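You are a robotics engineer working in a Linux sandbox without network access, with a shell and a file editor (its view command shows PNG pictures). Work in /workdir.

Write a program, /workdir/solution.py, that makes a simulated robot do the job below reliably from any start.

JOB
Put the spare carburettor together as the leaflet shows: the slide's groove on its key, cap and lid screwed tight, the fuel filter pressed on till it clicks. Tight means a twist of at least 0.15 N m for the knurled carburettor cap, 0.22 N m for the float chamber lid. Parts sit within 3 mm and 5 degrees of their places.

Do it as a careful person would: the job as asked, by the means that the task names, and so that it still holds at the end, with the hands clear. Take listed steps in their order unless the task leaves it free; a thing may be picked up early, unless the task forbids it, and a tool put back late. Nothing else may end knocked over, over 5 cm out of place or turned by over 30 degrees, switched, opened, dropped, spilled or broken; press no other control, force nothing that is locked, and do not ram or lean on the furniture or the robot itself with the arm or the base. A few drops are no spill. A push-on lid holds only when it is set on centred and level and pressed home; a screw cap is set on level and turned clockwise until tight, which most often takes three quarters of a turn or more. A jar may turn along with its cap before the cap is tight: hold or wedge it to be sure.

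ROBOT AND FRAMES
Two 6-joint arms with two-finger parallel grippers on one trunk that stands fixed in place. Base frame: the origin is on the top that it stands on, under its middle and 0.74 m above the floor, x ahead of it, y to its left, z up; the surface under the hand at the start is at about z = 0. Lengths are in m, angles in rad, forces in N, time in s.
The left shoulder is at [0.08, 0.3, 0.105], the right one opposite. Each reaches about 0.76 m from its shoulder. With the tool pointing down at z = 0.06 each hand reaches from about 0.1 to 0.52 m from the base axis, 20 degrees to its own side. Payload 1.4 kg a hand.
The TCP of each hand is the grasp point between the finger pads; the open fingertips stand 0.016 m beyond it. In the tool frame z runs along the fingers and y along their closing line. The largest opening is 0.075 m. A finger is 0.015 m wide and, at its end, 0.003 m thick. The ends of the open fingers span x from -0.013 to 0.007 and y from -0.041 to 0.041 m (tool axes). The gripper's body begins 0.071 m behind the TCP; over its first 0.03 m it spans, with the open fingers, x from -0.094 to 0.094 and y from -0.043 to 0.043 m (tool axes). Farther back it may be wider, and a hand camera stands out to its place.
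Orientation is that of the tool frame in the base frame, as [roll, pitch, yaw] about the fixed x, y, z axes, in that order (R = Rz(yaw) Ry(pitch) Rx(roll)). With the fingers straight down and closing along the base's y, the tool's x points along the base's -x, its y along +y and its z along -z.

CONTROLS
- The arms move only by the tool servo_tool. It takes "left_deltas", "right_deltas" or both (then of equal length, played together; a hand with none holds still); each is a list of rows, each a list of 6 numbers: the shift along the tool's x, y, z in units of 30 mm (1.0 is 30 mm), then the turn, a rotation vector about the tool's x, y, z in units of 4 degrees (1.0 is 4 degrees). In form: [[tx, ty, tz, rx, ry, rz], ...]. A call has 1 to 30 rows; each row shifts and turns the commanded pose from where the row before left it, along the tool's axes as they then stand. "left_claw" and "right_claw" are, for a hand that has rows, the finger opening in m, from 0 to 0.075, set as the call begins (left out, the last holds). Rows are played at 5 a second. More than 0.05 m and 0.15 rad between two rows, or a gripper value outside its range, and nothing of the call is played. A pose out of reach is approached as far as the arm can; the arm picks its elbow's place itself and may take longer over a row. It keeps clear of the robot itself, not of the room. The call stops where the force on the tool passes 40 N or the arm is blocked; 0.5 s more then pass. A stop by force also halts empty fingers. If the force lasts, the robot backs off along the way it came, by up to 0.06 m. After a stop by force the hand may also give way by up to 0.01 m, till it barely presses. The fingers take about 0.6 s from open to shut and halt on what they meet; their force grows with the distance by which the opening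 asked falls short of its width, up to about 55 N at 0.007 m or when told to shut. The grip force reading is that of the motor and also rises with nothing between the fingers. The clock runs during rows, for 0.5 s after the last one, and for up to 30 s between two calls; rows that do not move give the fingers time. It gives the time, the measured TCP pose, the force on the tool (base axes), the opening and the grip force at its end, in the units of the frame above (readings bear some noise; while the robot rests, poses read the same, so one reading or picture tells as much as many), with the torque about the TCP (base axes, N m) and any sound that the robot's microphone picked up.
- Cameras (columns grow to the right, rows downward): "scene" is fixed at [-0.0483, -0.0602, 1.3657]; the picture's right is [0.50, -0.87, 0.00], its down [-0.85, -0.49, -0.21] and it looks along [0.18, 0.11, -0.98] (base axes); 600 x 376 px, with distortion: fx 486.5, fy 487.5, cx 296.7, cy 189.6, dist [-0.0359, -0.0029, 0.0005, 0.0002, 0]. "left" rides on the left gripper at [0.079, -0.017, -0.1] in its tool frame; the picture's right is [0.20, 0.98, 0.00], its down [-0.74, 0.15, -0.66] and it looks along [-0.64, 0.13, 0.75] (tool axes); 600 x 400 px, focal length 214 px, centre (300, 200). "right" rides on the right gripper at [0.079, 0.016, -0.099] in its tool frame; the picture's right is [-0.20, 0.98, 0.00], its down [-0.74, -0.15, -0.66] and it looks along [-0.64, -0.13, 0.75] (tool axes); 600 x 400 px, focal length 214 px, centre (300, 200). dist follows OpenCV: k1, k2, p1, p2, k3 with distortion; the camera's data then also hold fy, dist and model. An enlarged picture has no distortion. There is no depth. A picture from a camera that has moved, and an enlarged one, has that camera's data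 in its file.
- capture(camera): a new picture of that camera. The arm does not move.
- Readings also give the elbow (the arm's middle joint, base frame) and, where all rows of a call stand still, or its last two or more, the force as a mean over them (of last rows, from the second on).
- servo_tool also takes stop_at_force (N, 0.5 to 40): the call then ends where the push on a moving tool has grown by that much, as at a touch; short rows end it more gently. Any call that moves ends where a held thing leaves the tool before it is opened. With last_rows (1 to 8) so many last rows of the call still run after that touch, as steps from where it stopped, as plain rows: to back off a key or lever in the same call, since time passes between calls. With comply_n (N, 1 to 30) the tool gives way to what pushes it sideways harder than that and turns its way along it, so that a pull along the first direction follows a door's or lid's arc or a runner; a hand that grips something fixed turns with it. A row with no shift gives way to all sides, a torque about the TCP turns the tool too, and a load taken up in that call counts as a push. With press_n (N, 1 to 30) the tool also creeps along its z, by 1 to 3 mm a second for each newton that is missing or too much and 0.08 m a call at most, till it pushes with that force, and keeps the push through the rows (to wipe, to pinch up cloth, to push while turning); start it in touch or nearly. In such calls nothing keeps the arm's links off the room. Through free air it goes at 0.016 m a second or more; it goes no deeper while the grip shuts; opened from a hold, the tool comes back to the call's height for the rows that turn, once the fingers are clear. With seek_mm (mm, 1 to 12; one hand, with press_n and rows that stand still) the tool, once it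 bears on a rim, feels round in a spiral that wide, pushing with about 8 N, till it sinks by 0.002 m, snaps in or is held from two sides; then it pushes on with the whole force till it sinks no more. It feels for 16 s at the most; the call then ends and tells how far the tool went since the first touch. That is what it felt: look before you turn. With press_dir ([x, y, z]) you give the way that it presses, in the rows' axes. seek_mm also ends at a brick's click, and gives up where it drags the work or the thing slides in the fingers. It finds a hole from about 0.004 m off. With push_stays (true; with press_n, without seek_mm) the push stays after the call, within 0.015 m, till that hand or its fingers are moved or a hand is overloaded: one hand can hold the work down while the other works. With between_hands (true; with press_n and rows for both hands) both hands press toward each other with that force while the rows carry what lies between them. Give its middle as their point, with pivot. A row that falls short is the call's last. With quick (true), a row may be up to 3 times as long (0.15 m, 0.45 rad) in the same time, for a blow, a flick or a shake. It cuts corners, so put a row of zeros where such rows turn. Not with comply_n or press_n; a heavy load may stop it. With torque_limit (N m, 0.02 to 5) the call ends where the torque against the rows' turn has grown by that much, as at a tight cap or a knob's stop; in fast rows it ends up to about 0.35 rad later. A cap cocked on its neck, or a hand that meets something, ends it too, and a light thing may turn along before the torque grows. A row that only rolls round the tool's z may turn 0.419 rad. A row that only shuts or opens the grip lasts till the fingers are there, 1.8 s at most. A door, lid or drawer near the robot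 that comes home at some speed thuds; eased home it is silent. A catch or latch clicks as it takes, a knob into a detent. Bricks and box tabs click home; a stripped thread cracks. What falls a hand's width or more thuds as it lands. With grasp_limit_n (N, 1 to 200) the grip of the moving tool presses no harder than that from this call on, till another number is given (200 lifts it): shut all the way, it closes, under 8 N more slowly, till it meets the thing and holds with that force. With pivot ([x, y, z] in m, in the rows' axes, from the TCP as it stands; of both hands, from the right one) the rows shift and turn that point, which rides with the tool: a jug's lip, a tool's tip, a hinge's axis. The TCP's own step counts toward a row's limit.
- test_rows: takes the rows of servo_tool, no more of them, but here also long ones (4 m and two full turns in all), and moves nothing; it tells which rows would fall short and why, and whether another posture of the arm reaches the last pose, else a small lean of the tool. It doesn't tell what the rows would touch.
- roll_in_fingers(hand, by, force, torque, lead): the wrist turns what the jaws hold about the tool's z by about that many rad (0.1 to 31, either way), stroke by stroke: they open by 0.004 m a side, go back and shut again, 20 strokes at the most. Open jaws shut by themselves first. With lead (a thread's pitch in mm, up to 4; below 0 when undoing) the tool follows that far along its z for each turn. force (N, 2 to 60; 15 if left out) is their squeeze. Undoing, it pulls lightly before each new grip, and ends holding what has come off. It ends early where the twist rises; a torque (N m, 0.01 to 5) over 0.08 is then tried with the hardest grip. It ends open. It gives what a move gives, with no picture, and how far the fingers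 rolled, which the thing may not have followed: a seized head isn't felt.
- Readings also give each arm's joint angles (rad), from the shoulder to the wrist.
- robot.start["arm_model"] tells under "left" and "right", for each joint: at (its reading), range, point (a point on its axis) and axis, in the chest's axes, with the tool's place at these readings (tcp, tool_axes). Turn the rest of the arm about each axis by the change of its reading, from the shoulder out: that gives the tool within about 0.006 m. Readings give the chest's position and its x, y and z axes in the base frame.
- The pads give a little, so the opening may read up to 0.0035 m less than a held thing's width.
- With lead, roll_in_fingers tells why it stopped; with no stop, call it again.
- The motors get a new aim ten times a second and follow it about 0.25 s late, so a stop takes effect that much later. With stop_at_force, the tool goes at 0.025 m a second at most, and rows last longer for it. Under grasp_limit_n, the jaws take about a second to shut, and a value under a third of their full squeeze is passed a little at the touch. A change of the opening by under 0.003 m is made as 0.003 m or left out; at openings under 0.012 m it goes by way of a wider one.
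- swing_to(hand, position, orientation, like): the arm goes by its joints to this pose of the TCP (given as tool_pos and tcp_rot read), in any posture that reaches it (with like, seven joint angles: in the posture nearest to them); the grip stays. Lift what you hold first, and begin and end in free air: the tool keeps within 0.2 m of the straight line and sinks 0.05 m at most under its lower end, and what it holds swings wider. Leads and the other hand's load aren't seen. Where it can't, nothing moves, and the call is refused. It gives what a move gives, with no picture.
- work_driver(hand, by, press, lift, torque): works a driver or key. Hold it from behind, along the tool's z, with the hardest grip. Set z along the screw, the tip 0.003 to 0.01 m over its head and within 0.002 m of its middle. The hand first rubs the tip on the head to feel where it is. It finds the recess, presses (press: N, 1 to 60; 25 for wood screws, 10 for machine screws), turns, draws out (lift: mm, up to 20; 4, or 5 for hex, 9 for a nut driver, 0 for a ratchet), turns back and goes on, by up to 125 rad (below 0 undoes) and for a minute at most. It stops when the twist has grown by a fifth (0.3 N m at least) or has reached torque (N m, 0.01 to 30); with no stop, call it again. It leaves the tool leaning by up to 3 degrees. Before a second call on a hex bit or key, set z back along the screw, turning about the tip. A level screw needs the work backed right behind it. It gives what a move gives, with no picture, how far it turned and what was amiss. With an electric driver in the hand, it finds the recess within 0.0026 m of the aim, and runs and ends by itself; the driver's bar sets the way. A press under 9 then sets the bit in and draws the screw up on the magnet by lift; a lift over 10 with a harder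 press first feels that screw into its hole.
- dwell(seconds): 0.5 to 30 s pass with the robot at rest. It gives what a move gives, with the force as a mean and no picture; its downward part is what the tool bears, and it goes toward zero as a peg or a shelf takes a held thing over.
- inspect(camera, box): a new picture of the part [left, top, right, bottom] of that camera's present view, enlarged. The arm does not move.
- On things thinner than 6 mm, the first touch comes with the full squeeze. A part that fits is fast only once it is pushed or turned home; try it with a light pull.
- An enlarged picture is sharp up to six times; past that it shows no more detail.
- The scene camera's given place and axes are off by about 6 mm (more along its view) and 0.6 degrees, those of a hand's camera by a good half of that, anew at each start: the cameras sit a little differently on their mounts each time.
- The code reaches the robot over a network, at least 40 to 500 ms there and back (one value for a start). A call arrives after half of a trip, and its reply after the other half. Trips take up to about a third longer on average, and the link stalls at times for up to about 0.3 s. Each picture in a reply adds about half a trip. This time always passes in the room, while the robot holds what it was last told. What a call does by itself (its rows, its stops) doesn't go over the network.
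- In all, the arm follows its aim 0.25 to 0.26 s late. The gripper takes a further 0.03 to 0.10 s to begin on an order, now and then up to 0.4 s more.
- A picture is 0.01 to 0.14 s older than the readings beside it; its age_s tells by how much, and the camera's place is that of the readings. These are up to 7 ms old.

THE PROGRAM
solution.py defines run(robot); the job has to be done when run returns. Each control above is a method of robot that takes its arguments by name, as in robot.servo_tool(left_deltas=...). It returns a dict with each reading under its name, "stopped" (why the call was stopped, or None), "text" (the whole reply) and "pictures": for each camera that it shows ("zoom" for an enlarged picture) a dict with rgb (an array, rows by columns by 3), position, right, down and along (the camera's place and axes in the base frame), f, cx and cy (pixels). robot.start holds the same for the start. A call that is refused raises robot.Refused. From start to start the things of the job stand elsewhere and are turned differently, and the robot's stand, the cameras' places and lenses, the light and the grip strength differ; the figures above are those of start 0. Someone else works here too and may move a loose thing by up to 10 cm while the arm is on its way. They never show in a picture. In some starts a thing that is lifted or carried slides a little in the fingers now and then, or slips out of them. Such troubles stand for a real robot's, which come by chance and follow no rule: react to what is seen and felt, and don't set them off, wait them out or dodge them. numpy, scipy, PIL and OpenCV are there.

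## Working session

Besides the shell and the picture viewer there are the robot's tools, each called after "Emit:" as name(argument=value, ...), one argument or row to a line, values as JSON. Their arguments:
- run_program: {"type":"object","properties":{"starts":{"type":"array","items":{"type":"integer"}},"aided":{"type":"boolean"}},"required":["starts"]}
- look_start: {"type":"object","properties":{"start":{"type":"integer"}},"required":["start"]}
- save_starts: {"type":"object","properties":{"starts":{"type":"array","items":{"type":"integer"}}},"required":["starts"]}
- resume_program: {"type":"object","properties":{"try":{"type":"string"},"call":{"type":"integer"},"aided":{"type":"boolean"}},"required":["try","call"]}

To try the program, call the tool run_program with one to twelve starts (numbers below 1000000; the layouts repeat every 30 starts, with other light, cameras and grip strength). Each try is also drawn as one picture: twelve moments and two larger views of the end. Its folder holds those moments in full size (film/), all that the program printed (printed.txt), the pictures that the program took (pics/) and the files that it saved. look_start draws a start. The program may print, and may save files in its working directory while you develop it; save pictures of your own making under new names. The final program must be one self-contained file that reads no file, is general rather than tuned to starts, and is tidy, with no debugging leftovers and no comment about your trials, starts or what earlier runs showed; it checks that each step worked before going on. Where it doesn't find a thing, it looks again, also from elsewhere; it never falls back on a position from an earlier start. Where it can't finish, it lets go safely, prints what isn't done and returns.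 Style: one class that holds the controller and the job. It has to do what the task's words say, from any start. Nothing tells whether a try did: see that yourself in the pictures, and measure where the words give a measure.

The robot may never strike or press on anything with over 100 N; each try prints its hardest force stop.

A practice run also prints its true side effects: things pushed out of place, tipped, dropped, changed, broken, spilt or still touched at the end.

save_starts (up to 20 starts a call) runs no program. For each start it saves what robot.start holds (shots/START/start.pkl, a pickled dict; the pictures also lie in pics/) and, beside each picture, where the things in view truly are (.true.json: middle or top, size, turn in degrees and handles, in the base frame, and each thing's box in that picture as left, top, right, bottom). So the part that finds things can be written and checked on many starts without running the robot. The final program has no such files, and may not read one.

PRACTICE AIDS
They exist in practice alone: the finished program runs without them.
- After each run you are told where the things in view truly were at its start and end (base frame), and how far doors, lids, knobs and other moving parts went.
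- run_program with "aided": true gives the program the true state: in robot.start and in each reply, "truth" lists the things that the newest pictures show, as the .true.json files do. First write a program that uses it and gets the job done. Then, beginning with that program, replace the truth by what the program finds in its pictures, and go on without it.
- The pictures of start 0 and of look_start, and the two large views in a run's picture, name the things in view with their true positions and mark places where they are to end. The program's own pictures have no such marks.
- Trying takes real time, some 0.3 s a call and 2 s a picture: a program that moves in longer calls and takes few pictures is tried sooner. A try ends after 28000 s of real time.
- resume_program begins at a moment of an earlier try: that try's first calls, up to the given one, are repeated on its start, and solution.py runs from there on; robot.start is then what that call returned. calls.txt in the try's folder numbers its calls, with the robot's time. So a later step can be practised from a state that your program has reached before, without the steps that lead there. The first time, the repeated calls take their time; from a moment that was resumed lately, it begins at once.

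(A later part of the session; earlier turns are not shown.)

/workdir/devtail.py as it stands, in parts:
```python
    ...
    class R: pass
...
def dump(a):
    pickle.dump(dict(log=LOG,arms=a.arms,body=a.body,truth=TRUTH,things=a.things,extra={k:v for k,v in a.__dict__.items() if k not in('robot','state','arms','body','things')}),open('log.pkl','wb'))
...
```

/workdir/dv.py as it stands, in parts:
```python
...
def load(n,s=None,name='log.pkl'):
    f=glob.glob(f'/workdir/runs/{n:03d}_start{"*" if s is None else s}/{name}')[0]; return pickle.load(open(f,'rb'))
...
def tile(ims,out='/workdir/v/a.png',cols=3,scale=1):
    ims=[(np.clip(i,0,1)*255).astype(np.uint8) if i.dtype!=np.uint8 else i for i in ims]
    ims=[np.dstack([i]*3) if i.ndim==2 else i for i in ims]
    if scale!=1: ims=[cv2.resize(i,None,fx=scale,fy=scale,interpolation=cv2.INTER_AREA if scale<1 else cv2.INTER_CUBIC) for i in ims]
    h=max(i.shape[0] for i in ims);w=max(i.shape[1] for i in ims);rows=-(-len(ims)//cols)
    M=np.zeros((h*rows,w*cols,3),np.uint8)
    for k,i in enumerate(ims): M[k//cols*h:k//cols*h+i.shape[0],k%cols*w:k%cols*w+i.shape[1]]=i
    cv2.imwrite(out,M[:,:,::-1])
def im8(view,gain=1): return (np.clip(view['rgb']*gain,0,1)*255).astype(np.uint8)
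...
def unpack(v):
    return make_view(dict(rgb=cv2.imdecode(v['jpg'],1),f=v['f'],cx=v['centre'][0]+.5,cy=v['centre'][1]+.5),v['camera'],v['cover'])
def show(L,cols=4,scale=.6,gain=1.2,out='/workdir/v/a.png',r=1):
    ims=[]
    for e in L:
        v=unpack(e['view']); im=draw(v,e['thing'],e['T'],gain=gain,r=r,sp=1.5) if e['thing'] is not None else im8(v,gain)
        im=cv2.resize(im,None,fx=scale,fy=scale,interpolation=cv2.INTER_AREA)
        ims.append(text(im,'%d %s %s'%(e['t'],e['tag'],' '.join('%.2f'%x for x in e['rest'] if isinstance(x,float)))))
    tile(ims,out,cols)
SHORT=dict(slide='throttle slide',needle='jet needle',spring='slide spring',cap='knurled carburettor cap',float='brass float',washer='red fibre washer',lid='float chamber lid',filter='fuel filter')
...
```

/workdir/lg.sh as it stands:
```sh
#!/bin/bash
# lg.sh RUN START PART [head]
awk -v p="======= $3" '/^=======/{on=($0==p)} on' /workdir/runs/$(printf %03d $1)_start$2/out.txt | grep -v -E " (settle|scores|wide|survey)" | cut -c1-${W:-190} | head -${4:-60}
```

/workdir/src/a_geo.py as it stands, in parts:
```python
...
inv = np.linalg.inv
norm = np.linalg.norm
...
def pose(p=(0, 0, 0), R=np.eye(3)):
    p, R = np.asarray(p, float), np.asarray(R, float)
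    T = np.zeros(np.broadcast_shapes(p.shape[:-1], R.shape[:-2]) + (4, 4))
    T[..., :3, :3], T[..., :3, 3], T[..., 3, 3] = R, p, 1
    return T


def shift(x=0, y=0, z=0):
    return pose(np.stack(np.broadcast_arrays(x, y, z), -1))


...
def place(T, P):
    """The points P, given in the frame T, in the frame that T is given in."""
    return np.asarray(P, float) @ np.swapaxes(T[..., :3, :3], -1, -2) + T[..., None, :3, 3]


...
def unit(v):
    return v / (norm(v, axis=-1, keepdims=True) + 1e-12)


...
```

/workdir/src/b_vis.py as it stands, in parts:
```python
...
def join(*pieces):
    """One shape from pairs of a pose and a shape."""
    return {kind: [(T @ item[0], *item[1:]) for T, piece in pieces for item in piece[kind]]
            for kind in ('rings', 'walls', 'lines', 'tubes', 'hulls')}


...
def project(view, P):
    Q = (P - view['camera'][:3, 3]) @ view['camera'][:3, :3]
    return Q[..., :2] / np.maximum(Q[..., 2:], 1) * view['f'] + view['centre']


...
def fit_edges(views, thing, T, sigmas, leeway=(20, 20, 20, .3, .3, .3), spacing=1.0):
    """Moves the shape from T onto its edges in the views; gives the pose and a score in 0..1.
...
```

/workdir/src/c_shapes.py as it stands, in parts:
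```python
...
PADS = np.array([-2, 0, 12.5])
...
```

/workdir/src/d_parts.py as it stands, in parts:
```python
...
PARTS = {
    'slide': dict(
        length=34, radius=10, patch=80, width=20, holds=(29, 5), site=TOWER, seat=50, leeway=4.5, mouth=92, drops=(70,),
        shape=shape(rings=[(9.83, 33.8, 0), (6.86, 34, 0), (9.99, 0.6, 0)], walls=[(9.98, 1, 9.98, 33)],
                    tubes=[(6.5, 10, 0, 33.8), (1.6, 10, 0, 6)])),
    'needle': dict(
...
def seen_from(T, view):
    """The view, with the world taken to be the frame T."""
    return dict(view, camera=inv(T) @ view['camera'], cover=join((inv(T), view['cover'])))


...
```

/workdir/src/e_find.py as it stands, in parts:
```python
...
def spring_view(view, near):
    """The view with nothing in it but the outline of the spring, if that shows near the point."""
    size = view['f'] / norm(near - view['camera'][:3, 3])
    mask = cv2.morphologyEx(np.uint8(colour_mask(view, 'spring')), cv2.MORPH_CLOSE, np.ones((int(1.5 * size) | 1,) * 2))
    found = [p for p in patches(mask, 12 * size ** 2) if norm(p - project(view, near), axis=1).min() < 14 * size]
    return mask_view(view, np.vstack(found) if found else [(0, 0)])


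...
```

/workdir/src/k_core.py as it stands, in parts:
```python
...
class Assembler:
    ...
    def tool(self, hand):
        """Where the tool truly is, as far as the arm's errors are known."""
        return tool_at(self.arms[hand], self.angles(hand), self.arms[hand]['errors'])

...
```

```bash
cd /workdir && ./lg.sh 29 0 spring 20; W=170 ./lg.sh 29 2 filter 14; W=150 ./lg.sh 29 16 cap 75 | tail -58
```

```text
======= spring
  430 #205 spot 0.52 spring [396.41 207.98   4.89] 103.84
TROUBLE no hand can bring the spring from where it lies
======= filter
 1074 #527 spot 0.78 filter [ 144.9  -270.75    9.13] 89.56
 1074 #527 plan filter left [   0. -130.] 2 -1.88 -0.57 (array([ 324.25, -195.87,   19.77]), array([-0.17, -0.98,  0.  ]))
 1099 #532 lying filter 0.68 [-1.37  2.07 -0.02  0.3  -0.33 -0.  ]
 1104 #536 lying filter 0.64 [-0.44 -1.64  0.35  0.04  0.08 -0.  ]
   ! servo_tool None ['left hand out of reach, approached as far as the arm can: row 2 (row 2: the arm would meet the other arm; short by 0.003 m and 0.0 rad)']
 1122 #543 spot 0.76 filter [ 142.28 -270.79   12.25] 89.72
 1122 #543 plan filter left [   0. -130.] 2 -1.90 -0.58 (array([ 324.25, -195.87,   19.77]), array([-0.17, -0.98,  0.  ]))
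 1147 #548 lying filter 0.68 [-1.22  2.4  -0.75  0.19 -0.28 -0.  ]
 1152 #552 lying filter 0.66 [-0.53 -2.19  1.61  0.26 -0.09 -0.  ]
   ! servo_tool None ['left hand out of reach, approached as far as the arm can: row 2 (row 2: the arm would meet the other arm; short by 0.004 m and 0.0 rad)']
 1170 #559 spot 0.77 filter [ 142.04 -271.14   12.34] 89.89
 1170 #559 plan filter left [   0. -130.] 2 -1.90 -0.58 (array([ 324.25, -195.87,   19.77]), array([-0.17, -0.98,  0.  ]))
 1195 #564 lying filter 0.69 [-1.27  1.98 -0.12  0.02 -0.53 -0.  ]
 1278 #983 spot 0.44 cap [380.92 321.61  18.17] 13.23
 1281 #986 spot 0.52 cap [384.84 324.14  15.  ] 0.46
 1287 #989 spot 0.43 cap [381.15 321.82  18.43] 12.30
 1290 #992 spot 0.52 cap [385.65 323.19  15.  ] 0.47
 1296 #995 spot 0.42 cap [381.71 321.39  18.21] 16.58
 1299 #998 spot 0.59 cap [384.92 323.39  15.  ] 0.34
 1305 #1001 spot 0.42 cap [380.04 320.45  20.86] 13.18
 1308 #1004 spot 0.51 cap [384.92 323.94  15.  ] 0.52
 1314 #1007 spot 0.42 cap [381.27 321.69  18.27] 12.66
 1317 #1010 spot 0.56 cap [384.68 323.18  15.  ] 0.27
 1323 #1013 spot 0.49 cap [379.92 320.58  20.68] 0.78
 1323 #1013 plan cap left [70.  0.] 0 0.19 0.22 None
 1331 #1016 lying cap 0.55 [-0.71  1.35 -0.48 -0.4  -0.29 -1.28]
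 1336 #1020 lying cap 0.47 [-0.18 -0.01  0.37 -0.04 -0.31 -0.52]
 1342 #1024 grip 33.90 49.80
 1345 #1026 held cap 0.53 [-0.15  0.52  0.02] [ 1.2   0.15 -0.1 ] 33.90 49.90
 1345 #1026 seat ease 0.53 86
 1356 #1028 body 0.57 [-1.21  1.44 -0.72  0.03  0.02  0.17]
 1356 #1029 held cap 0.65 [-0.07  0.08  0.03] [-0.    0.04  0.04] 33.90 50.40
 1361 #1033 body 0.58 [-1.66  0.79 -0.43  0.04  0.02 -0.02]
 1361 #1034 held cap 0.68 [-0.   -0.03  0.01] [-0.05  0.01  0.06] 33.90 50.00
 1371 #1042 blocked 1.42 [-0.24 -1.28 -0.86  0.46  1.59  2.58]
 1371 #1043 held cap 0.70 [-0.01 -1.19 -0.  ] [-0.13 -0.01 -0.03] 33.90 50.40
 1371 #1043 inserted 4.02 86 False False
 1373 #1045 body 0.58 [-1.82  0.9  -0.98  0.04  0.02  0.01]
 1373 #1046 held cap 0.71 [ 0.02 -0.05  0.  ] [-0.03 -0.    0.02] 33.90 50.10
 1378 #1050 body 0.60 [-1.3   1.46 -0.31  0.04  0.02  0.14]
 1378 #1051 held cap 0.70 [ 0.    0.01 -0.  ] [ 0.01 -0.   -0.02] 33.90 50.20
 1389 #1060 sunk [ 0.36  0.52 -0.33  0.39  0.23  0.66 -0.4 ]
 1389 #1061 held cap 0.68 [ 0.31  0.21 -0.01] [ 0.08 -0.04  0.05] 33.90 49.70
 1389 #1061 inserted -0.44 86 False False
 1394 #1063 strokes left [  65. -155.]
 1398 #1066 lying cap 0.73 [-1.72  1.85 -1.77 -0.19  0.03  0.  ]
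   stroke 1411 left tool [ -2.32  31.26 104.76] lag [0.64 0.61 0.23] F [2.0, -4.3, 2.7] None T [0.12, 0.14, 0.05] gap 33.3 50.5 []
 1413 #1072 turned 219.57 85.39 False 0.06
 1420 #1075 lying cap 0.71 [-0.06  0.21 -0.99 -0.15 -0.01  0.01]
   stroke 1432 left tool [ -1.77  31.65 104.6 ] lag [-0.02  0.41 -0.28] F [2.6, -4.4, 2.3] None T [0.29, 0.22, 0.07] gap 33.9 50.2 []
 1433 #1080 turned 439.25 84.78 False 0.06
 1441 #1083 lying cap 0.71 [-0.04 -0.01 -1.12 -0.21 -0.    0.01]
   stroke 1453 left tool [ -1.48  32.05 104.26] lag [-0.36 -0.01 -0.49] F [1.2, -1.8, 2.1] None T [-0.12, -0.1, 0.05] gap 33.9 50.1 []
 1455 #1089 turned 658.75 84.17 False 0.06
 1462 #1092 lying cap 0.72 [-0.18  0.09 -1.15 -0.13  0.1   0.01]
   stroke 1475 left tool [ -1.44  31.57 103.37] lag [-0.56  0.56 -0.1 ] F [0.8, -0.5, 1.0] None T [-0.28, -0.14, 0.04] gap 33.3 50.2 []
 1476 #1098 turned 877.87 83.56 False 0.05
 1484 #1101 lying cap 0.72 [ 0.26  0.17 -0.84 -0.01  0.03 -0.  ]
), **options)
           ~~~~~~~~~~~^^^^^^^^^^^^^^^^^^^^^^^^^^^^^^^^^^^^^^^^^^^^^^^^^^^^^^^^^^^^^^^^^
  File "solution.py", line 913, in follow
    return self.play(hand, tool_at(arm, solve(arm, way)), **options)
           ~~~~~~~~~^^^^^^^^^^^^^^^^^^^^^^^^^^^^^^^^^^^^^^^^^^^^^^^^
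  File "solution.py", line 903, in play
    self.state = self.robot.servo_tool(**{hand + '_deltas': rows[first:first + 30]}, **options)
                 ~~~~~~~~~~~~~~~~~~~~~^^^^^^^^^^^^^^^^^^^^^^^^^^^^^^^^^^^^^^^^^^^^^^^^^^^^^^^^^
  File "solution.py", line 1788, in g
    if CALLS[0]>BUDGET[0]: raise RuntimeError('call budget')
                           ^^^^^^^^^^^^^^^^^^^^^^^^^^^^^^^^^
RuntimeError: call budget
```

```bash
cd /workdir && head -c 600 runs/029_start13/calls.txt; echo; sed -n 417,430p runs/029_start13/calls.txt | cut -c1-220; echo; sed -n 473,488p runs/029_start9/calls.txt | cut -c1-220; for s in 4 6 16; do echo == $s; W=130 ./lg.sh 29 $s spring 1000 | grep -v " body " | head -48; done
```

```text
1 4.3 s servo_tool
2 8.5 s servo_tool
3 9.9 s servo_tool
4 9.9 s inspect
5 11.7 s servo_tool
6 11.8 s inspect
7 13.4 s servo_tool
8 13.4 s inspect
9 20.3 s servo_tool
10 20.4 s inspect
11 26.1 s servo_tool
12 26.1 s inspect
13 33.0 s servo_tool
14 34.6 s servo_tool
15 34.6 s inspect
16 41.5 s servo_tool
17 42.5 s servo_tool
18 42.6 s inspect
19 49.5 s servo_tool
20 50.6 s servo_tool
21 50.7 s inspect
22 57.2 s servo_tool
23 57.3 s inspect
24 63.0 s servo_tool
25 63.0 s inspect
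26 69.6 s servo_tool
27 69.6 s inspect
28 74.5 s servo_tool
29 74.6 s inspect
30 79.6 s servo_tool
31 81.0 s servo_too
417 759.3 s servo_tool
418 760.5 s servo_tool
419 761.6 s servo_tool
420 763.2 s servo_tool
421 764.6 s servo_tool
422 765.9 s servo_tool
423 767.3 s servo_tool
424 768.7 s servo_tool
425 770.2 s servo_tool
426 771.6 s servo_tool
427 772.6 s servo_tool
428 775.2 s servo_tool
429 775.2 s inspect
430 782.7 s servo_tool

473 963.5 s servo_tool
474 964.9 s servo_tool
475 966.4 s servo_tool
476 967.9 s servo_tool
477 969.5 s servo_tool
478 971.0 s servo_tool
479 972.6 s servo_tool
480 974.1 s servo_tool
481 979.7 s servo_tool
482 981.3 s servo_tool
483 982.9 s servo_tool
484 984.4 s servo_tool
485 986.4 s servo_tool
486 989.1 s servo_tool
487 989.4 s inspect
488 996.0 s servo_tool
== 4
======= spring
  380 #191 spot 0.82 spring [221.95 257.92  12.74] 0.39
  380 #191 plan spring left [40.  0.] 1 0.29 0.34 None
  390 #194 lying spring 0.77 [-1.62 -0.99  0.   -0.26 -0.41 -0.45]
  395 #198 lying spring 0.74 [-0.48  0.13  0.   -0.32  0.28 -0.2 ]
  401 #202 grip 10.40 55.10
  404 #204 held spring 0.71 [ 0.01 -0.45  0.02] [-0.18 -0.06 -0.66] 10.40 54.60
  404 #204 seat ease 0.62 76
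  410 #207 held spring 0.72 [-0.22 -0.52 -0.02] [-0.2   0.13  0.04] 10.40 55.10
  415 #212 held spring 0.73 [-0.03  0.18 -0.  ] [0.07 0.01 0.03] 10.40 54.70
  429 #224 blocked 4.62 [ 0.03 -0.02  0.04  0.57  0.12  0.46  0.48  0.84  2.16  3.36]
  429 #225 held spring 0.59 [ -0.32 -37.84  -0.1 ] [-13.1   -0.12  -6.89] 10.40 55.20
  429 #225 inserted 14.79 76 False True
  433 #228 held spring 0.71 [-0.59 -0.68 -2.72] [-0.15  0.96 -0.25] 10.40 54.80
  443 #233 held spring 0.68 [-0.57 -0.04 -0.45] [-1.95  0.52  2.38] 10.40 55.00
  455 #243 blocked 7.71 [0.45 0.43 1.3  1.36 0.77 1.84 3.17 4.64]
  455 #244 held spring 0.69 [-0.54 -0.17 -0.25] [ 1.89 -0.1  -2.35] 10.40 54.70
  455 #244 inserted 15.42 76 False False
  457 #247 held spring 0.69 [-0.33 -0.75  0.11] [-0.19 -0.14 -0.19] 10.40 55.10
  462 #252 held spring 0.73 [-0.25  0.66  0.06] [ 2.19  0.2  -2.24] 10.40 55.50
  477 #265 blocked 3.08 [1.11 2.44 3.3  4.13 4.47 4.57 5.13 5.63 6.22 6.56 7.62]
  477 #266 held spring 0.74 [-0.3  -0.34 -0.1 ] [-0.24  0.28  0.1 ] 10.40 54.80
  477 #266 inserted 10.69 76 False False
  479 #269 held spring 0.73 [ 0.05 -0.01  0.2 ] [ 0.02 -0.13 -0.03] 10.40 55.10
  484 #274 held spring 0.72 [-0.14  0.04 -0.13] [-1.9   0.12  2.32] 10.40 54.60
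  491 #280 blocked 12.33 [0.16 0.83 1.16 2.6  3.94]
  491 #281 held spring 0.76 [-0.18 -0.01 -0.28] [-0.03  0.25  0.03] 10.40 55.10
  491 #281 inserted 16.27 76 False False
  493 #284 held spring 0.71 [0.27 0.12 0.09] [ 2.04 -0.33 -2.3 ] 10.40 54.90
  497 #289 held spring 0.72 [ 0.15 -0.25  0.18] [-0.03 -0.04 -0.09] 10.40 55.40
  511 #301 blocked 4.62 [0.75 2.1  3.34 4.79 4.09 3.89 5.01 5.64 6.2  6.74]
  511 #302 held spring 0.75 [-0.21  0.19 -0.33] [-1.81  0.32  2.01] 10.40 55.10
  511 #302 inserted 8.96 76 False False
  514 #305 held spring 0.76 [-0.02 -0.03  0.07] [ 2.03 -0.37 -2.3 ] 10.40 55.10
  518 #310 held spring 0.73 [-0.13  0.03  0.03] [ 1.91 -0.39 -2.28] 10.40 54.90
  527 #317 blocked 12.33 [1.49 2.68 4.1  5.26 7.  ]
  527 #318 held spring 0.72 [ 0.24 -0.28 -0.17] [-2.07  0.51  2.23] 10.40 55.00
  527 #318 inserted 16.43 76 False False
  529 #321 held spring 0.73 [-0.33  0.1   0.08] [-1.99  0.26  2.3 ] 10.40 55.20
  531 #324 held spring 0.75 [-0.01  0.01  0.11] [ 0.07 -0.02 -0.1 ] 10.40 54.80
  544 #335 blocked 6.17 [-0.02  1.29  1.54  2.38  3.27  3.56  3.98  4.65  5.61]
  544 #336 held spring 0.73 [ 0.04 -0.12  0.02] [-2.19  0.4   2.31] 10.40 55.40
  544 #336 inserted 8.80 76 False False
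  546 #339 held spring 0.73 [-0.21  0.01 -0.05] [-2.02  0.48  2.28] 10.40 54.80
  551 #344 held spring 0.57 [-0.06  0.32 -0.02] [ 0.09 -0.29  0.13] 10.40 55.20
  565 #356 blocked 4.62 [1.04 1.57 1.26 1.07 0.9  1.07 2.03 2.04 3.25 4.39]
  565 #357 held spring 0.81 [ 0.09 -0.07  0.16] [ 3.88 -0.72 -4.6 ] 10.40 54.40
  565 #357 inserted 15.12 76 False False
== 6
======= spring
  444 #198 spot 0.84 spring [346.45 356.07  21.4 ] 1.61
  444 #198 plan spring left [300. -10.] 1 -0.02 0.20 None
  454 #201 lying spring 0.79 [ 1.96 -1.23  0.05 -1.48 -0.49 -0.69]
  458 #204 lying spring 0.78 [-0.13 -0.04  0.    0.16  0.35  0.12]
  466 #208 grip 10.20 58.00
  469 #210 held spring 0.69 [-0.19 -0.86  0.03] [-0.28  0.11  0.36] 10.20 57.40
  469 #210 seat ease 0.46 76
  477 #213 held spring 0.75 [ 0.15  1.36 -0.05] [ 0.54 -0.06 -0.01] 10.00 58.10
  483 #218 held spring 0.77 [ 0.16 -0.15 -0.02] [-0.05  0.    0.04] 10.00 58.10
  501 #230 blocked 4.62 [-0.89 -0.69 -0.97 -0.49 -1.05 -0.43 -1.21 -0.43  0.8   1.99]
  501 #231 held spring 0.67 [ 0.02 -0.38 -0.01] [-0.14 -0.05  0.05] 9.90 57.90
  501 #231 inserted 6.61 76 False False
  504 #234 held spring 0.72 [ 0.05  0.64 -0.01] [ 0.24 -0.01 -0.1 ] 9.90 58.60
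  508 #238 held spring 0.73 [-0.07 -0.02  0.  ] [-0.01  0.03 -0.  ] 9.90 58.20
  526 #250 blocked 3.08 [ 0.06  0.32  0.09  1.63  1.17 -0.12 -0.07  0.17  1.01  2.38  3.35]
  526 #251 held spring 0.73 [ 0.24  0.73 -0.05] [ 0.28 -0.13 -0.08] 9.90 58.40
  526 #251 inserted 6.50 76 False False
  528 #254 held spring 0.74 [-0.15 -0.57  0.02] [-0.22  0.1   0.05] 9.90 58.30
  535 #259 held spring 0.74 [-0.01 -0.22 -0.01] [-0.08  0.02  0.04] 9.90 58.60
  551 #270 blocked 3.08 [-0.08  0.69  1.24  0.17  0.29 -0.58  0.06  0.82  0.86  2.19  3.46]
  551 #271 held spring 0.60 [ 0.49 -0.06 -0.09] [-0.02 -0.19 -0.  ] 9.90 58.00
  551 #271 inserted 6.55 76 False False
  554 #274 held spring 0.77 [-0.24  0.13  0.05] [0.06 0.2  0.01] 9.90 58.10
  558 #278 held spring 0.78 [-0.17  0.02  0.01] [ 0.01  0.   -0.01] 9.90 57.60
  573 #288 blocked 4.62 [-0.14 -1.02 -0.24 -1.42 -0.06  0.25 -0.13  0.01  1.55  2.21]
  573 #289 held spring 0.61 [ 0.64  7.04 -0.55] [ 2.62 -0.53 -1.13] 9.90 58.10
  573 #289 inserted 7.44 76 False True
  576 #292 held spring 0.75 [-0.68 -6.86  0.13] [-2.52  0.53  1.01] 9.90 58.30
  582 #297 held spring 0.78 [-0.01 -0.07 -0.02] [-0.02 -0.02  0.03] 9.90 57.60
  600 #310 blocked 3.08 [-0.99  0.45 -0.41 -0.65 -0.43 -0.36  0.19  0.12  0.87  2.04  3.8 ]
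  600 #311 held spring 0.68 [ 0.23  2.73 -0.08] [ 1.02 -0.23 -0.39] 9.90 57.90
  600 #311 inserted 7.09 76 False True
  603 #314 held spring 0.71 [-0.24 -2.55  0.03] [-0.96  0.2   0.32] 9.90 58.30
  609 #319 held spring 0.73 [-0.03  0.04 -0.01] [ 0.01  0.02 -0.01] 9.90 58.60
  629 #333 blocked 1.54 [0.52 1.25 0.96 1.11 1.85 1.19 2.05 1.89 1.62 2.12 3.36 4.75]
  629 #334 held spring 0.66 [ 0.08 -0.5  -0.01] [-0.19 -0.05  0.05] 9.80 57.40
  629 #334 inserted 6.33 76 False False
  632 #337 held spring 0.75 [-0.12  0.27  0.01] [0.11 0.11 0.  ] 9.80 58.10
  638 #342 held spring 0.75 [ 0.03 -0.14 -0.02] [-0.05 -0.02  0.03] 9.80 57.90
  655 #353 blocked 4.62 [-0.25 -0.11 -0.18 -1.14 -1.22 -1.28 -0.63 -0.67  0.56  1.96]
  655 #354 held spring 0.64 [-0.25 -3.63 -0.07] [-1.39  0.13  0.38] 9.80 58.20
  655 #354 inserted 6.49 76 False True
  658 #357 held spring 0.74 [ 0.3   3.9  -0.03] [ 1.49 -0.15 -0.5 ] 9.80 58.80
  664 #362 held spring 0.75 [-0.02 -0.14 -0.01] [-0.05  0.01  0.05] 9.80 58.00
  683 #375 blocked 3.08 [-0.03  1.03  0.05  0.69  1.86  1.27  0.83  0.45  0.62  1.96  3.05]
  683 #376 held spring 0.69 [ 0.09 -0.33 -0.02] [-0.13 -0.06  0.01] 9.80 57.70
  683 #376 inserted 6.16 76 False False
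== 16
======= spring
  377 #195 spot 0.74 spring [268.05 356.44  14.1 ] 0.41
  377 #195 plan spring left [0. 0.] 1 0.10 0.34 None
  388 #198 lying spring 0.72 [-0.98 -0.53  0.01 -0.25  0.8   0.98]
  392 #202 lying spring 0.67 [-0.72  0.39 -0.01 -0.04  0.36  0.27]
  398 #205 grip 10.40 50.50
  400 #207 held spring 0.76 [ 0.05  0.36 -0.01] [ 0.14  0.34 -0.06] 10.40 50.10
  400 #207 seat ease 0.38 76
  410 #211 held spring 0.73 [-0.23 -0.45 -0.02] [-0.18  0.1   0.14] 10.40 49.50
  414 #216 held spring 0.72 [0.12 0.15 0.  ] [ 0.06 -0.04  0.02] 10.40 50.10
  428 #229 sunk [ 0.01 -1.03 -1.06 -0.22 -0.07  0.14 -0.32 -0.07 -0.03  0.88  0.14  0.39  0.52]
  428 #230 held spring 0.43 [ -0.24 -36.67  -0.52] [-13.56  -0.12  -5.66] 10.40 49.90
  428 #230 inserted 6.18 76 False True
  432 #233 held spring 0.66 [-0.25 -1.76 -1.13] [-0.51  0.7  -0.22] 10.40 50.00
  440 #237 held spring 0.61 [-0.23  1.11 -0.37] [ 0.27 -0.38  0.34] 10.40 50.30
  453 #248 blocked 6.17 [0.77 1.6  1.97 1.44 1.48 0.85 1.28 2.7  4.05]
  453 #249 held spring 0.70 [ 0.04 -0.01  0.15] [-1.83  0.04  2.32] 10.40 49.90
  453 #249 inserted 7.33 76 False False
  455 #252 held spring 0.62 [-0.21  0.49 -0.05] [-1.64  0.38  2.45] 10.40 50.30
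  458 #256 held spring 0.68 [-0.12 -0.64 -0.31] [-0.23  0.32 -0.21] 10.40 50.30
  473 #269 blocked 3.08 [0.44 1.3  1.66 1.41 0.63 0.66 1.59 1.23 1.07 2.36 3.66]
  473 #270 held spring 0.67 [-0.52 -0.5   0.3 ] [-0.19  0.41 -0.18] 10.40 49.60
  473 #270 inserted 6.82 76 False False
  475 #273 held spring 0.75 [-0.35  0.2   0.22] [ 0.03 -0.15  0.09] 10.40 50.30
  480 #278 held spring 0.72 [-0.04  0.39 -0.27] [0.17 0.21 0.1 ] 10.40 50.10
  493 #290 blocked 3.08 [ 0.12  0.92  0.8  -0.05 -0.01  0.14  0.23 -0.04  0.14  0.98  2.4 ]
  493 #291 held spring 0.71 [-0.05 -0.08  0.13] [-0.08 -0.4   0.03] 10.40 49.60
  493 #291 inserted 5.48 76 False False
  495 #294 held spring 0.68 [-0.19  0.42 -0.49] [-1.64  0.56  2.44] 10.40 50.40
  499 #299 held spring 0.62 [-0.08 -0.09 -0.81] [-1.83  0.78  2.39] 10.40 49.90
  516 #314 sunk [ 0.48  0.4   0.55  0.59  0.05 -0.    0.05  0.39 -0.04  0.7   0.45  0.38  0.84]
  516 #315 held spring 0.73 [-0.26 -0.06  0.22] [ 1.78 -0.23 -2.42] 10.40 49.40
  516 #315 inserted 3.86 76 False False
  518 #318 held spring 0.74 [-0.21 -0.01 -0.42] [-0.01  0.09  0.02] 10.40 49.80
  523 #323 held spring 0.74 [-0.26 -0.18 -0.63] [-0.04  0.5  -0.08] 10.40 50.40
  540 #338 sunk [ 0.21  0.32  0.94  0.85  0.    0.07  0.44  0.39 -0.08 -0.23  0.18  0.59  1.59]
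  540 #339 held spring 0.68 [ 0.23 -0.32 -0.11] [ 1.7  -0.5  -2.43] 10.40 50.10
  540 #339 inserted 4.64 76 False False
  542 #342 held spring 0.78 [-0.04  0.22 -0.45] [0.11 0.15 0.07] 10.40 49.90
  546 #347 held spring 0.78 [-0.2  -0.24 -0.35] [-0.05  0.41 -0.11] 10.40 49.80
  561 #360 blocked 3.08 [0.69 1.06 1.01 1.24 1.69 1.84 0.89 0.64 0.98 2.31 3.45]
  561 #361 held spring 0.74 [-0.2  -0.36  0.39] [-0.15  0.1  -0.14] 10.40 49.70
  561 #361 inserted 6.58 76 False False
  563 #364 held spring 0.75 [-0.09 -0.05  0.14] [-0.02 -0.02 -0.02] 10.40 49.80
  565 #367 held spring 0.76 [ 0.01  0.25 -0.71] [ 0.1  -0.11  0.13] 10.40 49.80
  580 #381 blocked 1.54 [0.22 0.38 0.61 0.95 1.14 0.8  0.99 0.04 0.3  0.59 1.92 3.27]
  580 #382 held spring 0.76 [-0.01  0.13  0.03] [ 0.04 -0.07  0.04] 10.40 50.00
  580 #382 inserted 4.90 76 False False
```

```bash
cd /workdir && python3 - <<'EOF'
from dv import *
out=[]
for s,sel in ((6,[2,3,5,6,8,9]),(4,[2,3,4]),(16,[2,3,4])):
    L=[e for e in load(29,s)['log'] if e['tag']=='held spring']
    out+=[L[i] for i in sel]
show(out,cols=4,scale=.62,r=.7)
EOF
W=130 ./lg.sh 29 6 spring 1000 | tail -22
```

```text
  765 #441 held spring 0.58 [ 0.47 -0.32 -0.06] [-0.12 -0.16  0.03] 9.80 58.30
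  765 #441 inserted 6.55 76 False False
  774 #444 held spring 0.72 [-0.71 -0.79  0.12] [-0.27  0.26  0.24] 9.80 57.90
  787 #451 lying spring 0.80 [-0.2   1.12  0.01  0.2  -0.44  0.41]
  792 #454 spot 0.54 spring [345.96 357.97  22.04] 0.73
  792 #454 plan spring left [ 80. -10.] 1 -0.04 0.18 None
  804 #457 lying spring 0.81 [ 0.46  3.18  0.03  0.65  0.42 -0.1 ]
  809 #461 lying spring 0.78 [ 0.44 -0.67  0.   -0.32  0.08  0.09]
  817 #465 grip 10.00 58.10
  820 #467 held spring 0.79 [-0.09 -0.69  0.01] [-0.28 -0.03 -0.13] 10.00 58.30
  820 #467 seat ease 0.38 76
  829 #470 body 0.68 [ 0.14  0.32  0.5  -0.04 -0.05  0.22]
  829 #471 held spring 0.77 [ 0.61 -0.11 -0.08] [-0.04 -0.19  0.01] 10.00 57.90
  836 #475 body 0.69 [-0.86 -0.52  0.69 -0.03 -0.09 -0.08]
  836 #476 held spring 0.73 [ 0.29  0.05 -0.03] [ 0.02 -0.03  0.01] 10.00 57.90
  857 #491 sunk [-0.15  0.47  0.51  0.04 -0.34 -0.3   0.04  1.    0.25 -0.41  0.23  0.68  1.22]
  857 #492 held spring 0.49 [ 0.32 -0.27 -0.05] [-0.12 -0.15 -0.1 ] 10.00 58.70
  857 #492 inserted 1.33 76 False False
  867 #496 body 0.67 [-0.99  0.01  0.81 -0.07 -0.05 -0.04]
  867 #497 site spring 0.88149905 [-0.08  0.44  4.7  -3.61 -0.83  0.  ]
   TRUE spring [ 0. 30. 79.] yaw -94.0 tilt 0 [0.066, 0.092] {}
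CHECKPOINT spring 497
```

View /workdir/v/a.png

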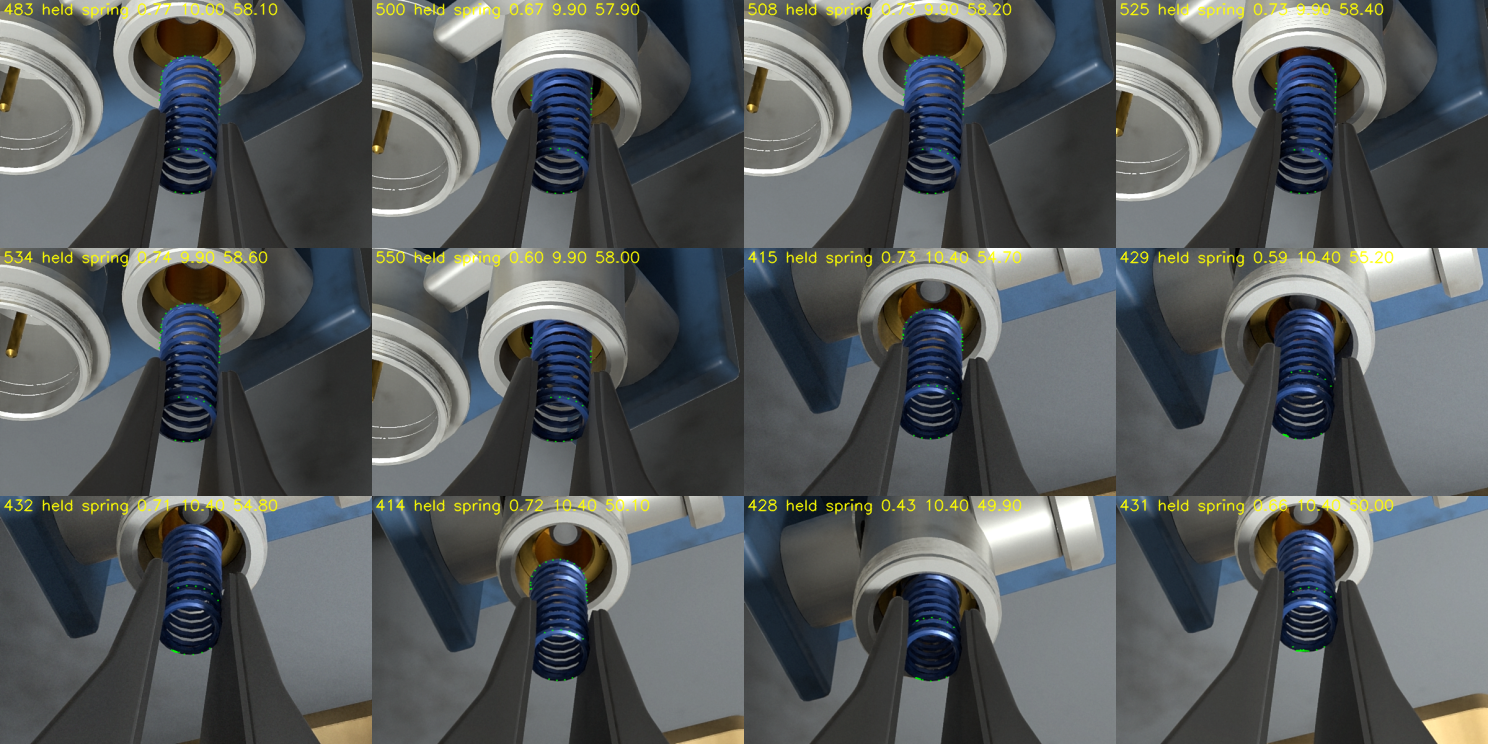

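```bash
cd /workdir && cat > t38.py <<'EOF'
from dv import *
run=int(sys.argv[1]); name=sys.argv[2]
for f in sorted(glob.glob(f'runs/{run:03d}_start*/log.pkl')):
    s=int(f.split('start')[1].split('/')[0]); body=None; rows=[]
    for e in pickle.load(open(f,'rb'))['log']:
        if e['tag']=='body' and e['T'] is not None: body=e['T']@shift(z=-75); tb=e['t']
        if e['tag']=='held '+name and body is not None and e['t']-tb<3 and SHORT[name] in e['truth']:
            t=e['truth'][SHORT[name]]; c=np.array(e['truth']['spare carburettor']['centre'])*[1000,1000,0]
            true=np.array(t['centre'])*1000-c
            T=inv(body)@e['T']; est=place(T,[PARTS[name]['length']/2*Z])[0]
            h=min(e['tools'],key=lambda h:norm((e['tools'][h]-e['T'])[:3,3])); y=unit((inv(body)@e['tools'][h])[:3,1]*(1,1,0)); R=np.array([np.cross(y,Z),y,Z])
            rows.append(np.r_[R@(est-true),R@(true-place(PARTS[name]['site'],[0*Z])[0]),R@T[:3,2]*57,t['tilt']][[0,1,2,3,4,6,7,9]])
    if rows:
        rows=np.array(rows); print(s,len(rows),'est-true',rows[:22,:3].mean(0),'| first true off',rows[min(1,len(rows)-1),3:5],'est tilt',rows[min(1,len(rows)-1),5:7],'true tilt',rows[:8,7])
        if len(sys.argv)>3 and s==int(sys.argv[3]): print(rows[1::2])
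EOF
python3 t38.py 29 spring 6; python3 t38.py 27 spring
```

```text
1 2 est-true [ 1.5   0.43 -1.89] | first true off [-0.87  0.5 ] est tilt [-0.19  0.18] true tilt [1. 1.]
11 4 est-true [ 0.73  0.19 -0.63] | first true off [-0.87  0.5 ] est tilt [ 0.23 -0.32] true tilt [1. 0. 1. 1.]
12 2 est-true [-0.13 -0.05  0.88] | first true off [0.1  1.41] est tilt [0.07 0.11] true tilt [7. 1.]
13 2 est-true [ 1.2  -0.07 -1.65] | first true off [-2.17  0.52] est tilt [0.36 0.06] true tilt [2. 0.]
15 2 est-true [ 0.82 -0.1  -0.85] | first true off [-1.  1.] est tilt [-0.13  0.18] true tilt [2. 0.]
16 66 est-true [ 5.76  0.88 -6.5 ] | first true off [-0.37 -1.37] est tilt [0.11 0.31] true tilt [ 1.  1.  1. 38. 37. 35. 37. 37.]
19 2 est-true [-1.05  0.01  1.05] | first true off [0.86 0.5 ] est tilt [0.46 0.23] true tilt [2. 2.]
2 2 est-true [-0.9   0.03  1.25] | first true off [0. 0.] est tilt [0.62 0.09] true tilt [1. 3.]
4 24 est-true [5.39 0.46 1.95] | first true off [-0.5   0.86] est tilt [ 0.48 -0.11] true tilt [ 0.  1.  0. 39. 40. 40. 41. 40.]
6 24 est-true [ 0.62  0.14 -0.85] | first true off [-1.52  1.3 ] est tilt [-0.37 -0.06] true tilt [1. 1. 0. 0. 1. 1. 1. 1.]
[[ 0.69  0.14 -1.26 -1.52  1.3  -0.37 -0.06  1.  ]
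 [ 0.7   0.45 -1.2   0.    0.    0.17 -0.01  0.  ]
 [ 0.63  0.44 -0.79 -0.65 -0.76 -0.32 -0.03  1.  ]
 [ 0.32  0.15 -1.1  -0.12  1.41  0.09 -0.27  1.  ]
 [ 0.71  0.45 -0.61  0.77 -0.64 -0.29 -0.24  1.  ]
 [ 0.57 -0.18 -0.97  2.18 -0.49  0.15  0.12  1.  ]
 [ 0.72 -0.36 -0.96 -2.94  1.15  0.05 -0.23  1.  ]
 [ 0.7   0.25 -0.53  0.    0.    0.02  0.06  1.  ]
 [ 0.45  0.52 -1.07 -1.41 -0.13  0.    0.13  1.  ]
 [ 0.84  0.22 -0.58  0.77 -0.64 -0.09 -0.28  1.  ]
 [ 0.33  0.45 -0.59 -0.77  0.63 -0.4  -0.28  1.  ]
 [ 0.93  0.17 -0.61 -1.88  0.69  0.13  0.27  0.  ]]
9 2 est-true [ 0.66  0.18 -1.14] | first true off [-0.51  0.86] est tilt [-0.18  0.75] true tilt [5. 1.]
0 2 est-true [ 0.74 -0.22  1.35] | first true off [ 0.01 -1.  ] est tilt [-1.37  0.81] true tilt [2. 3.]
1 2 est-true [-0.26  0.09 -0.33] | first true off [0. 0.] est tilt [-0.12  0.28] true tilt [2. 1.]
10 12 est-true [ 3.79  0.64 -2.18] | first true off [0. 0.] est tilt [0.24 0.14] true tilt [ 1.  1.  0. 34. 33. 33. 33. 33.]
14 2 est-true [ 1.53  0.1  -1.96] | first true off [-1.41 -0.13] est tilt [-1.23  0.15] true tilt [2. 2.]
2 8 est-true [ 2.8   0.35 -3.38] | first true off [-0.99  0.17] est tilt [1.95 0.04] true tilt [1. 1. 1. 2. 0. 3. 0. 4.]
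3 2 est-true [ 1.16  0.18 -1.59] | first true off [-1.41 -0.12] est tilt [-0.24  0.11] true tilt [0. 1.]
5 2 est-true [ 0.41 -0.27 -1.17] | first true off [-0.38  1.36] est tilt [0.05 0.03] true tilt [0. 1.]
7 2 est-true [ 0.91  0.2  -1.23] | first true off [-1.36 -0.37] est tilt [0.43 0.3 ] true tilt [1. 1.]
8 2 est-true [ 1.29  0.29 -0.78] | first true off [-1.41  0.12] est tilt [-1.65  0.07] true tilt [2. 2.]
9 8 est-true [ 1.77  0.36 -1.48] | first true off [-2.82 -0.27] est tilt [-0.23  0.31] true tilt [3. 3. 2. 2. 2. 3. 2. 4.]
```

```bash
cd /workdir && for n in slide needle cap lid; do echo $n; python3 t38.py 29 $n | awk -F'[][]' '{printf "[%s] ",$2}'; echo; done; cat > t39.py <<'EOF'
from dv import *
D=[]
for run in (27,29):
  for f in sorted(glob.glob(f'runs/{run:03d}_start*/log.pkl')):
    s=int(f.split('start')[1].split('/')[0]); body=None; k=0
    for e in pickle.load(open(f,'rb'))['log']:
        if e['tag']=='body' and e['T'] is not None: body=e['T']@shift(z=-75); tb=e['t']
        if e['tag']=='held spring' and body is not None and e['t']-tb<3 and SHORT['spring'] in e['truth'] and k<2:
            k+=1; t=e['truth'][SHORT['spring']]; c=np.array(e['truth']['spare carburettor']['centre'])*[1000,1000,0]
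            h=min(e['tools'],key=lambda h:norm((e['tools'][h]-e['T'])[:3,3]))
            D.append(dict(run=run,s=s,view=e['view'],T=e['T'],true=place(body,[np.array(t['centre'])*1000-c])[0],tool=e['tools'][h],hand=h))
pickle.dump(D,open('v/springs.pkl','wb')); print(len(D))
ims=[]
for d in D[1::8][:6]:
    v=unpack(d['view']); uv=project(v,place(d['T'],[13*Z]))[0].astype(int); im=im8(v,1.5)
    ims.append(cv2.resize(im[max(uv[1]-130,0):uv[1]+130,uv[0]-70:uv[0]+70],None,fx=1.8,fy=1.8,interpolation=cv2.INTER_CUBIC))
tile(ims,cols=6)
EOF
python3 t39.py
```

```text
slide
[ 0.08 -0.    0.43] [-0.92 -0.38  1.47] [-0.26  0.18  1.  ] [ 0.82  0.1  -0.62] [ 0.3   0.11 -0.09] [0.05 0.03 0.09] [ 0.11 -0.08  0.19] [ 0.95 -0.35 -0.36] [ 0.49  0.07 -0.25] [0.26 0.18 0.01] [ 0.34 -0.05  0.14] [-0.76 -0.38  1.17] 
needle
[ 0.45  0.06 -0.19] [ 1.08  0.54 -1.45] [ 1.58  0.2  -1.33] [ 0.44  0.08 -0.55] [ 1.02 -0.03 -1.18] [ 1.55  0.07 -0.96] [ 1.37  0.14 -0.67] [ 0.74  0.32 -0.84] [ 1.09  0.04 -1.23] [ 1.38  0.25 -1.08] [ 1.24  0.21 -1.49] [ 0.62  0.25 -0.75] 
cap
[ 0.92  0.34 -0.76] [ 1.24  0.5  -0.75] [ 1.29  0.39 -1.71] [ 1.19  0.21 -0.58] [ 1.47  0.49 -1.46] [ 1.2   0.17 -0.83] [ 0.91  0.1  -0.88] [ 1.35  0.27 -1.38] [ 1.14  1.06 -1.47] [ 1.28  0.27 -1.23] [ 1.23  0.58 -0.7 ] 
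lid
[-0.43  0.51  1.15] [-1.51  0.3   0.97] [0.32 0.06 0.83] [-0.99 -0.04  1.18] [-1.09 -0.2   2.23] [-0.96 -0.12  2.31] [0.24 0.32 1.42] [-0.41  0.18  1.13] [-0.42  0.01  0.62] [0.15 0.25 1.09] 
42
```

View /workdir/v/a.png

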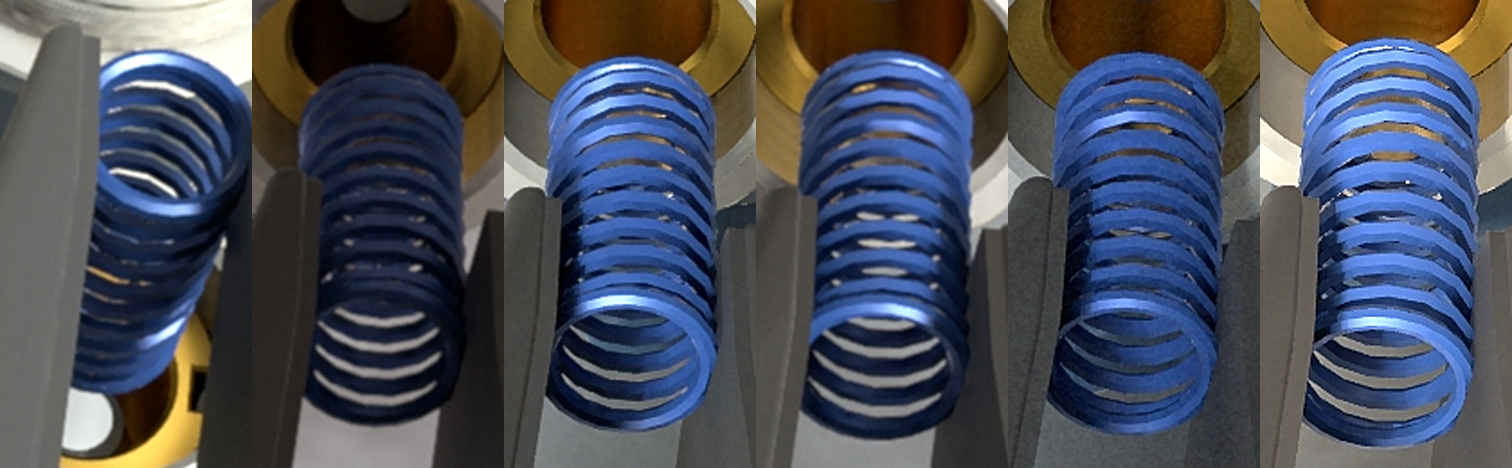

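```bash
cd /workdir && cat > t40.py <<'EOF'
from dv import *
D={n:[] for n in PARTS}
for run in (27,29):
  for f in sorted(glob.glob(f'runs/{run:03d}_start*/log.pkl')):
    s=int(f.split('start')[1].split('/')[0]); body=None; k={n:0 for n in PARTS}
    for e in pickle.load(open(f,'rb'))['log']:
        if e['tag']=='body' and e['T'] is not None: body=e['T']@shift(z=-75); tb=e['t']
        n=e['tag'][5:]
        if e['tag'][:4]=='held' and body is not None and e['t']-tb<3 and SHORT[n] in e['truth'] and k[n]<2:
            k[n]+=1; t=e['truth'][SHORT[n]]; c=np.array(e['truth']['spare carburettor']['centre'])*[1000,1000,0]
            h=min(e['tools'],key=lambda h:norm((e['tools'][h]-e['T'])[:3,3]))
            D[n].append(dict(run=run,s=s,view=e['view'],T=e['T'],true=place(body,[np.array(t['centre'])*1000-c])[0],tool=e['tools'][h],hand=h,tilt=t['tilt']))
pickle.dump(D,open('v/helds.pkl','wb'))
EOF
python3 t40.py; cat > t41.py <<'EOF'
from dv import *
D=pickle.load(open('v/helds.pkl','rb'))
def err(d,T,n):
    est=place(T,[PARTS[n]['length']/2*Z])[0]; y=unit(d['tool'][:3,1]*(1,1,0)); R=np.array([np.cross(y,Z),y,Z])
    ray=d['true']-d['view']['camera'][:3,3]; e=est-d['true']
    return np.r_[R@e,100*(e@ray)/(ray@ray)]
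if __name__=='__main__':
  for n in PARTS:
    E=np.array([err(d,d['T'],n) for d in D[n]]); print(n,len(E),'mean',E.mean(0),'sd',E.std(0))
  n='spring'; thing=PARTS[n]['shape']
  res={k:[] for k in('free','ylock','free swing')}
  for d in D[n]:
    v=spring_view(unpack(d['view']),place(d['T'],[13*Z])[0]); tool=d['tool']
    across=unit(tool[:3,1]*(1,1,0)); pads=pose(place(tool,[PADS])[0],np.c_[np.cross(across,Z),across,Z]); w=seen_from(pads,v); held=inv(pads)@d['T']
    held=shift(y=-place(held,[22*Z])[0,1])@held
    for k,lee in(('free',(3,3,3,.01,.01,.05)),('ylock',(3,.01,3,.005,.01,.05)),('free swing',(3,3,3,.02,.1,.05))):
        T,sc=fit_edges([w],join((held,thing)),np.eye(4),(1.2,1,.7,.5,.4,.3,.25,.25,.25),lee,0.6); res[k].append(err(d,pads@T@held,n))
  for k,E in res.items(): E=np.array(E); print(k,'mean',E.mean(0),'sd',E.std(0))
EOF
python3 t41.py
```

```text
slide 44 mean [ 0.07 -0.03  0.23 -0.11] sd [0.55 0.28 0.6  0.51]
needle 44 mean [ 1.1   0.27 -0.96  0.94] sd [0.65 0.29 0.73 0.58]
spring 42 mean [ 0.68  0.1  -0.68  0.62] sd [0.89 0.3  1.23 1.04]
cap 38 mean [ 1.16  0.35 -1.07  1.19] sd [0.36 0.6  0.47 0.38]
float 34 mean [-0.13 -0.08  0.31 -0.22] sd [0.25 0.31 0.33 0.22]
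washer 34 mean [ 0.15 -0.22 -0.11  0.15] sd [0.3  0.29 0.4  0.31]
lid 32 mean [-0.42  0.06  1.25 -0.91] sd [0.54 0.34 0.52 0.4 ]
filter 30 mean [ 0.16  0.04  0.54 -0.43] sd [0.38 0.34 0.42 0.3 ]
free mean [ 0.67  0.1  -0.68  0.61] sd [0.84 0.3  1.16 0.98]
ylock mean [ 0.3   0.02 -0.34  0.3 ] sd [0.66 0.29 0.86 0.7 ]
free swing mean [ 0.61  0.1  -0.67  0.58] sd [0.92 0.32 1.2  1.02]
```

```bash
cd /workdir && python3 - <<'EOF'
from dv import *
for run,s in ((29,6),(29,11),(29,15),(29,4),(29,1),(29,13),(29,19)):
    L=[e for e in load(run,s)['log'] if e['tag']=='held spring']
    o=[]
    for e in L[:36 if s!=4 else 4]:
        t=e['truth'][SHORT['spring']]; c=np.array(e['truth']['spare carburettor']['centre'])*[1000,1000,0]
        p=np.array(t['centre'])*1000-c-(0,30,13)
        if p[2]<90: o.append('(%d %d z%d t%d)'%(*p.round(),t['tilt']))
    print(s,*o)
EOF
W=150 ./lg.sh 29 11 spring 40 | grep -E "sunk|block|inserted"; W=150 ./lg.sh 29 15 spring 40| grep -E "sunk|block|inserted"; grep -h -E "sunk|block" runs/029_start{1,13,19,2,9}/out.txt | awk 'NF>13 && NF<19' | head -12
```

```text
6 (66 285 z53 t0) (-2 1 z84 t1) (2 -2 z84 t1) (-1 3 z84 t1) (0 2 z84 t1) (-1 -1 z84 t1) (2 -1 z84 t2) (-3 2 z84 t1) (2 1 z84 t1) (-2 0 z84 t1) (-1 -2 z84 t1) (0 3 z84 t1) (65 288 z55 t1) (65 285 z53 t0)
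11 (69 248 z52 t0) (-1 1 z84 t1) (0 1 z76 t0)
15 (156 113 z44 t0) (157 113 z46 t0) (156 114 z43 t0) (0 1 z76 t0)
4 (-62 180 z44 t1) (0 2 z84 t1)
1 (156 136 z44 t1) (-1 0 z79 t1)
13 (-86 207 z45 t1) (0 0 z79 t1)
19 (-10 221 z53 t1) (0 0 z77 t1)
  614 #307 blocked 4.62 [-0.74 -1.68 -0.63 -0.57 -0.83 -0.92 -0.21 -0.45  0.56  1.69]
  614 #308 inserted 6.18 76 False True
  642 #331 sunk [ 1.38 -0.01  0.73  0.56  0.33  0.27 -0.17 -0.46  0.66 -0.    0.72  0.97  0.11]
  642 #332 inserted 0.03 76 False True
  574 #289 sunk [ 0.35 -0.42  0.81 -0.96 -0.1   0.24 -0.34 -0.5  -0.85 -0.71 -0.56 -0.94 -0.98]
  574 #290 inserted -1.19 76 False True
  458 #241 sunk [-0.   -0.27  0.79  0.51  0.57  0.51  0.34  0.27 -0.08  0.18  0.42  1.06  0.71]
  452 #248 sunk [-0.15  0.28  0.12  0.81  0.47  0.43  0.55  1.01  1.1   0.88  1.32  1.34  0.92]
  685 #304 sunk [0.05 0.89 1.33 1.07 1.21 0.55 1.09 1.13 0.77 1.51 1.35 1.49 1.73]
  453 #224 sunk [-0.03  1.24  0.46  1.04  0.34  0.45  0.64  0.53  1.35  0.75  0.45  0.55]
  488 #246 sunk [ 0.44  0.74  1.28  0.82  0.54 -0.25  0.63  0.27  0.05 -0.51  0.54  1.18  0.23]
```

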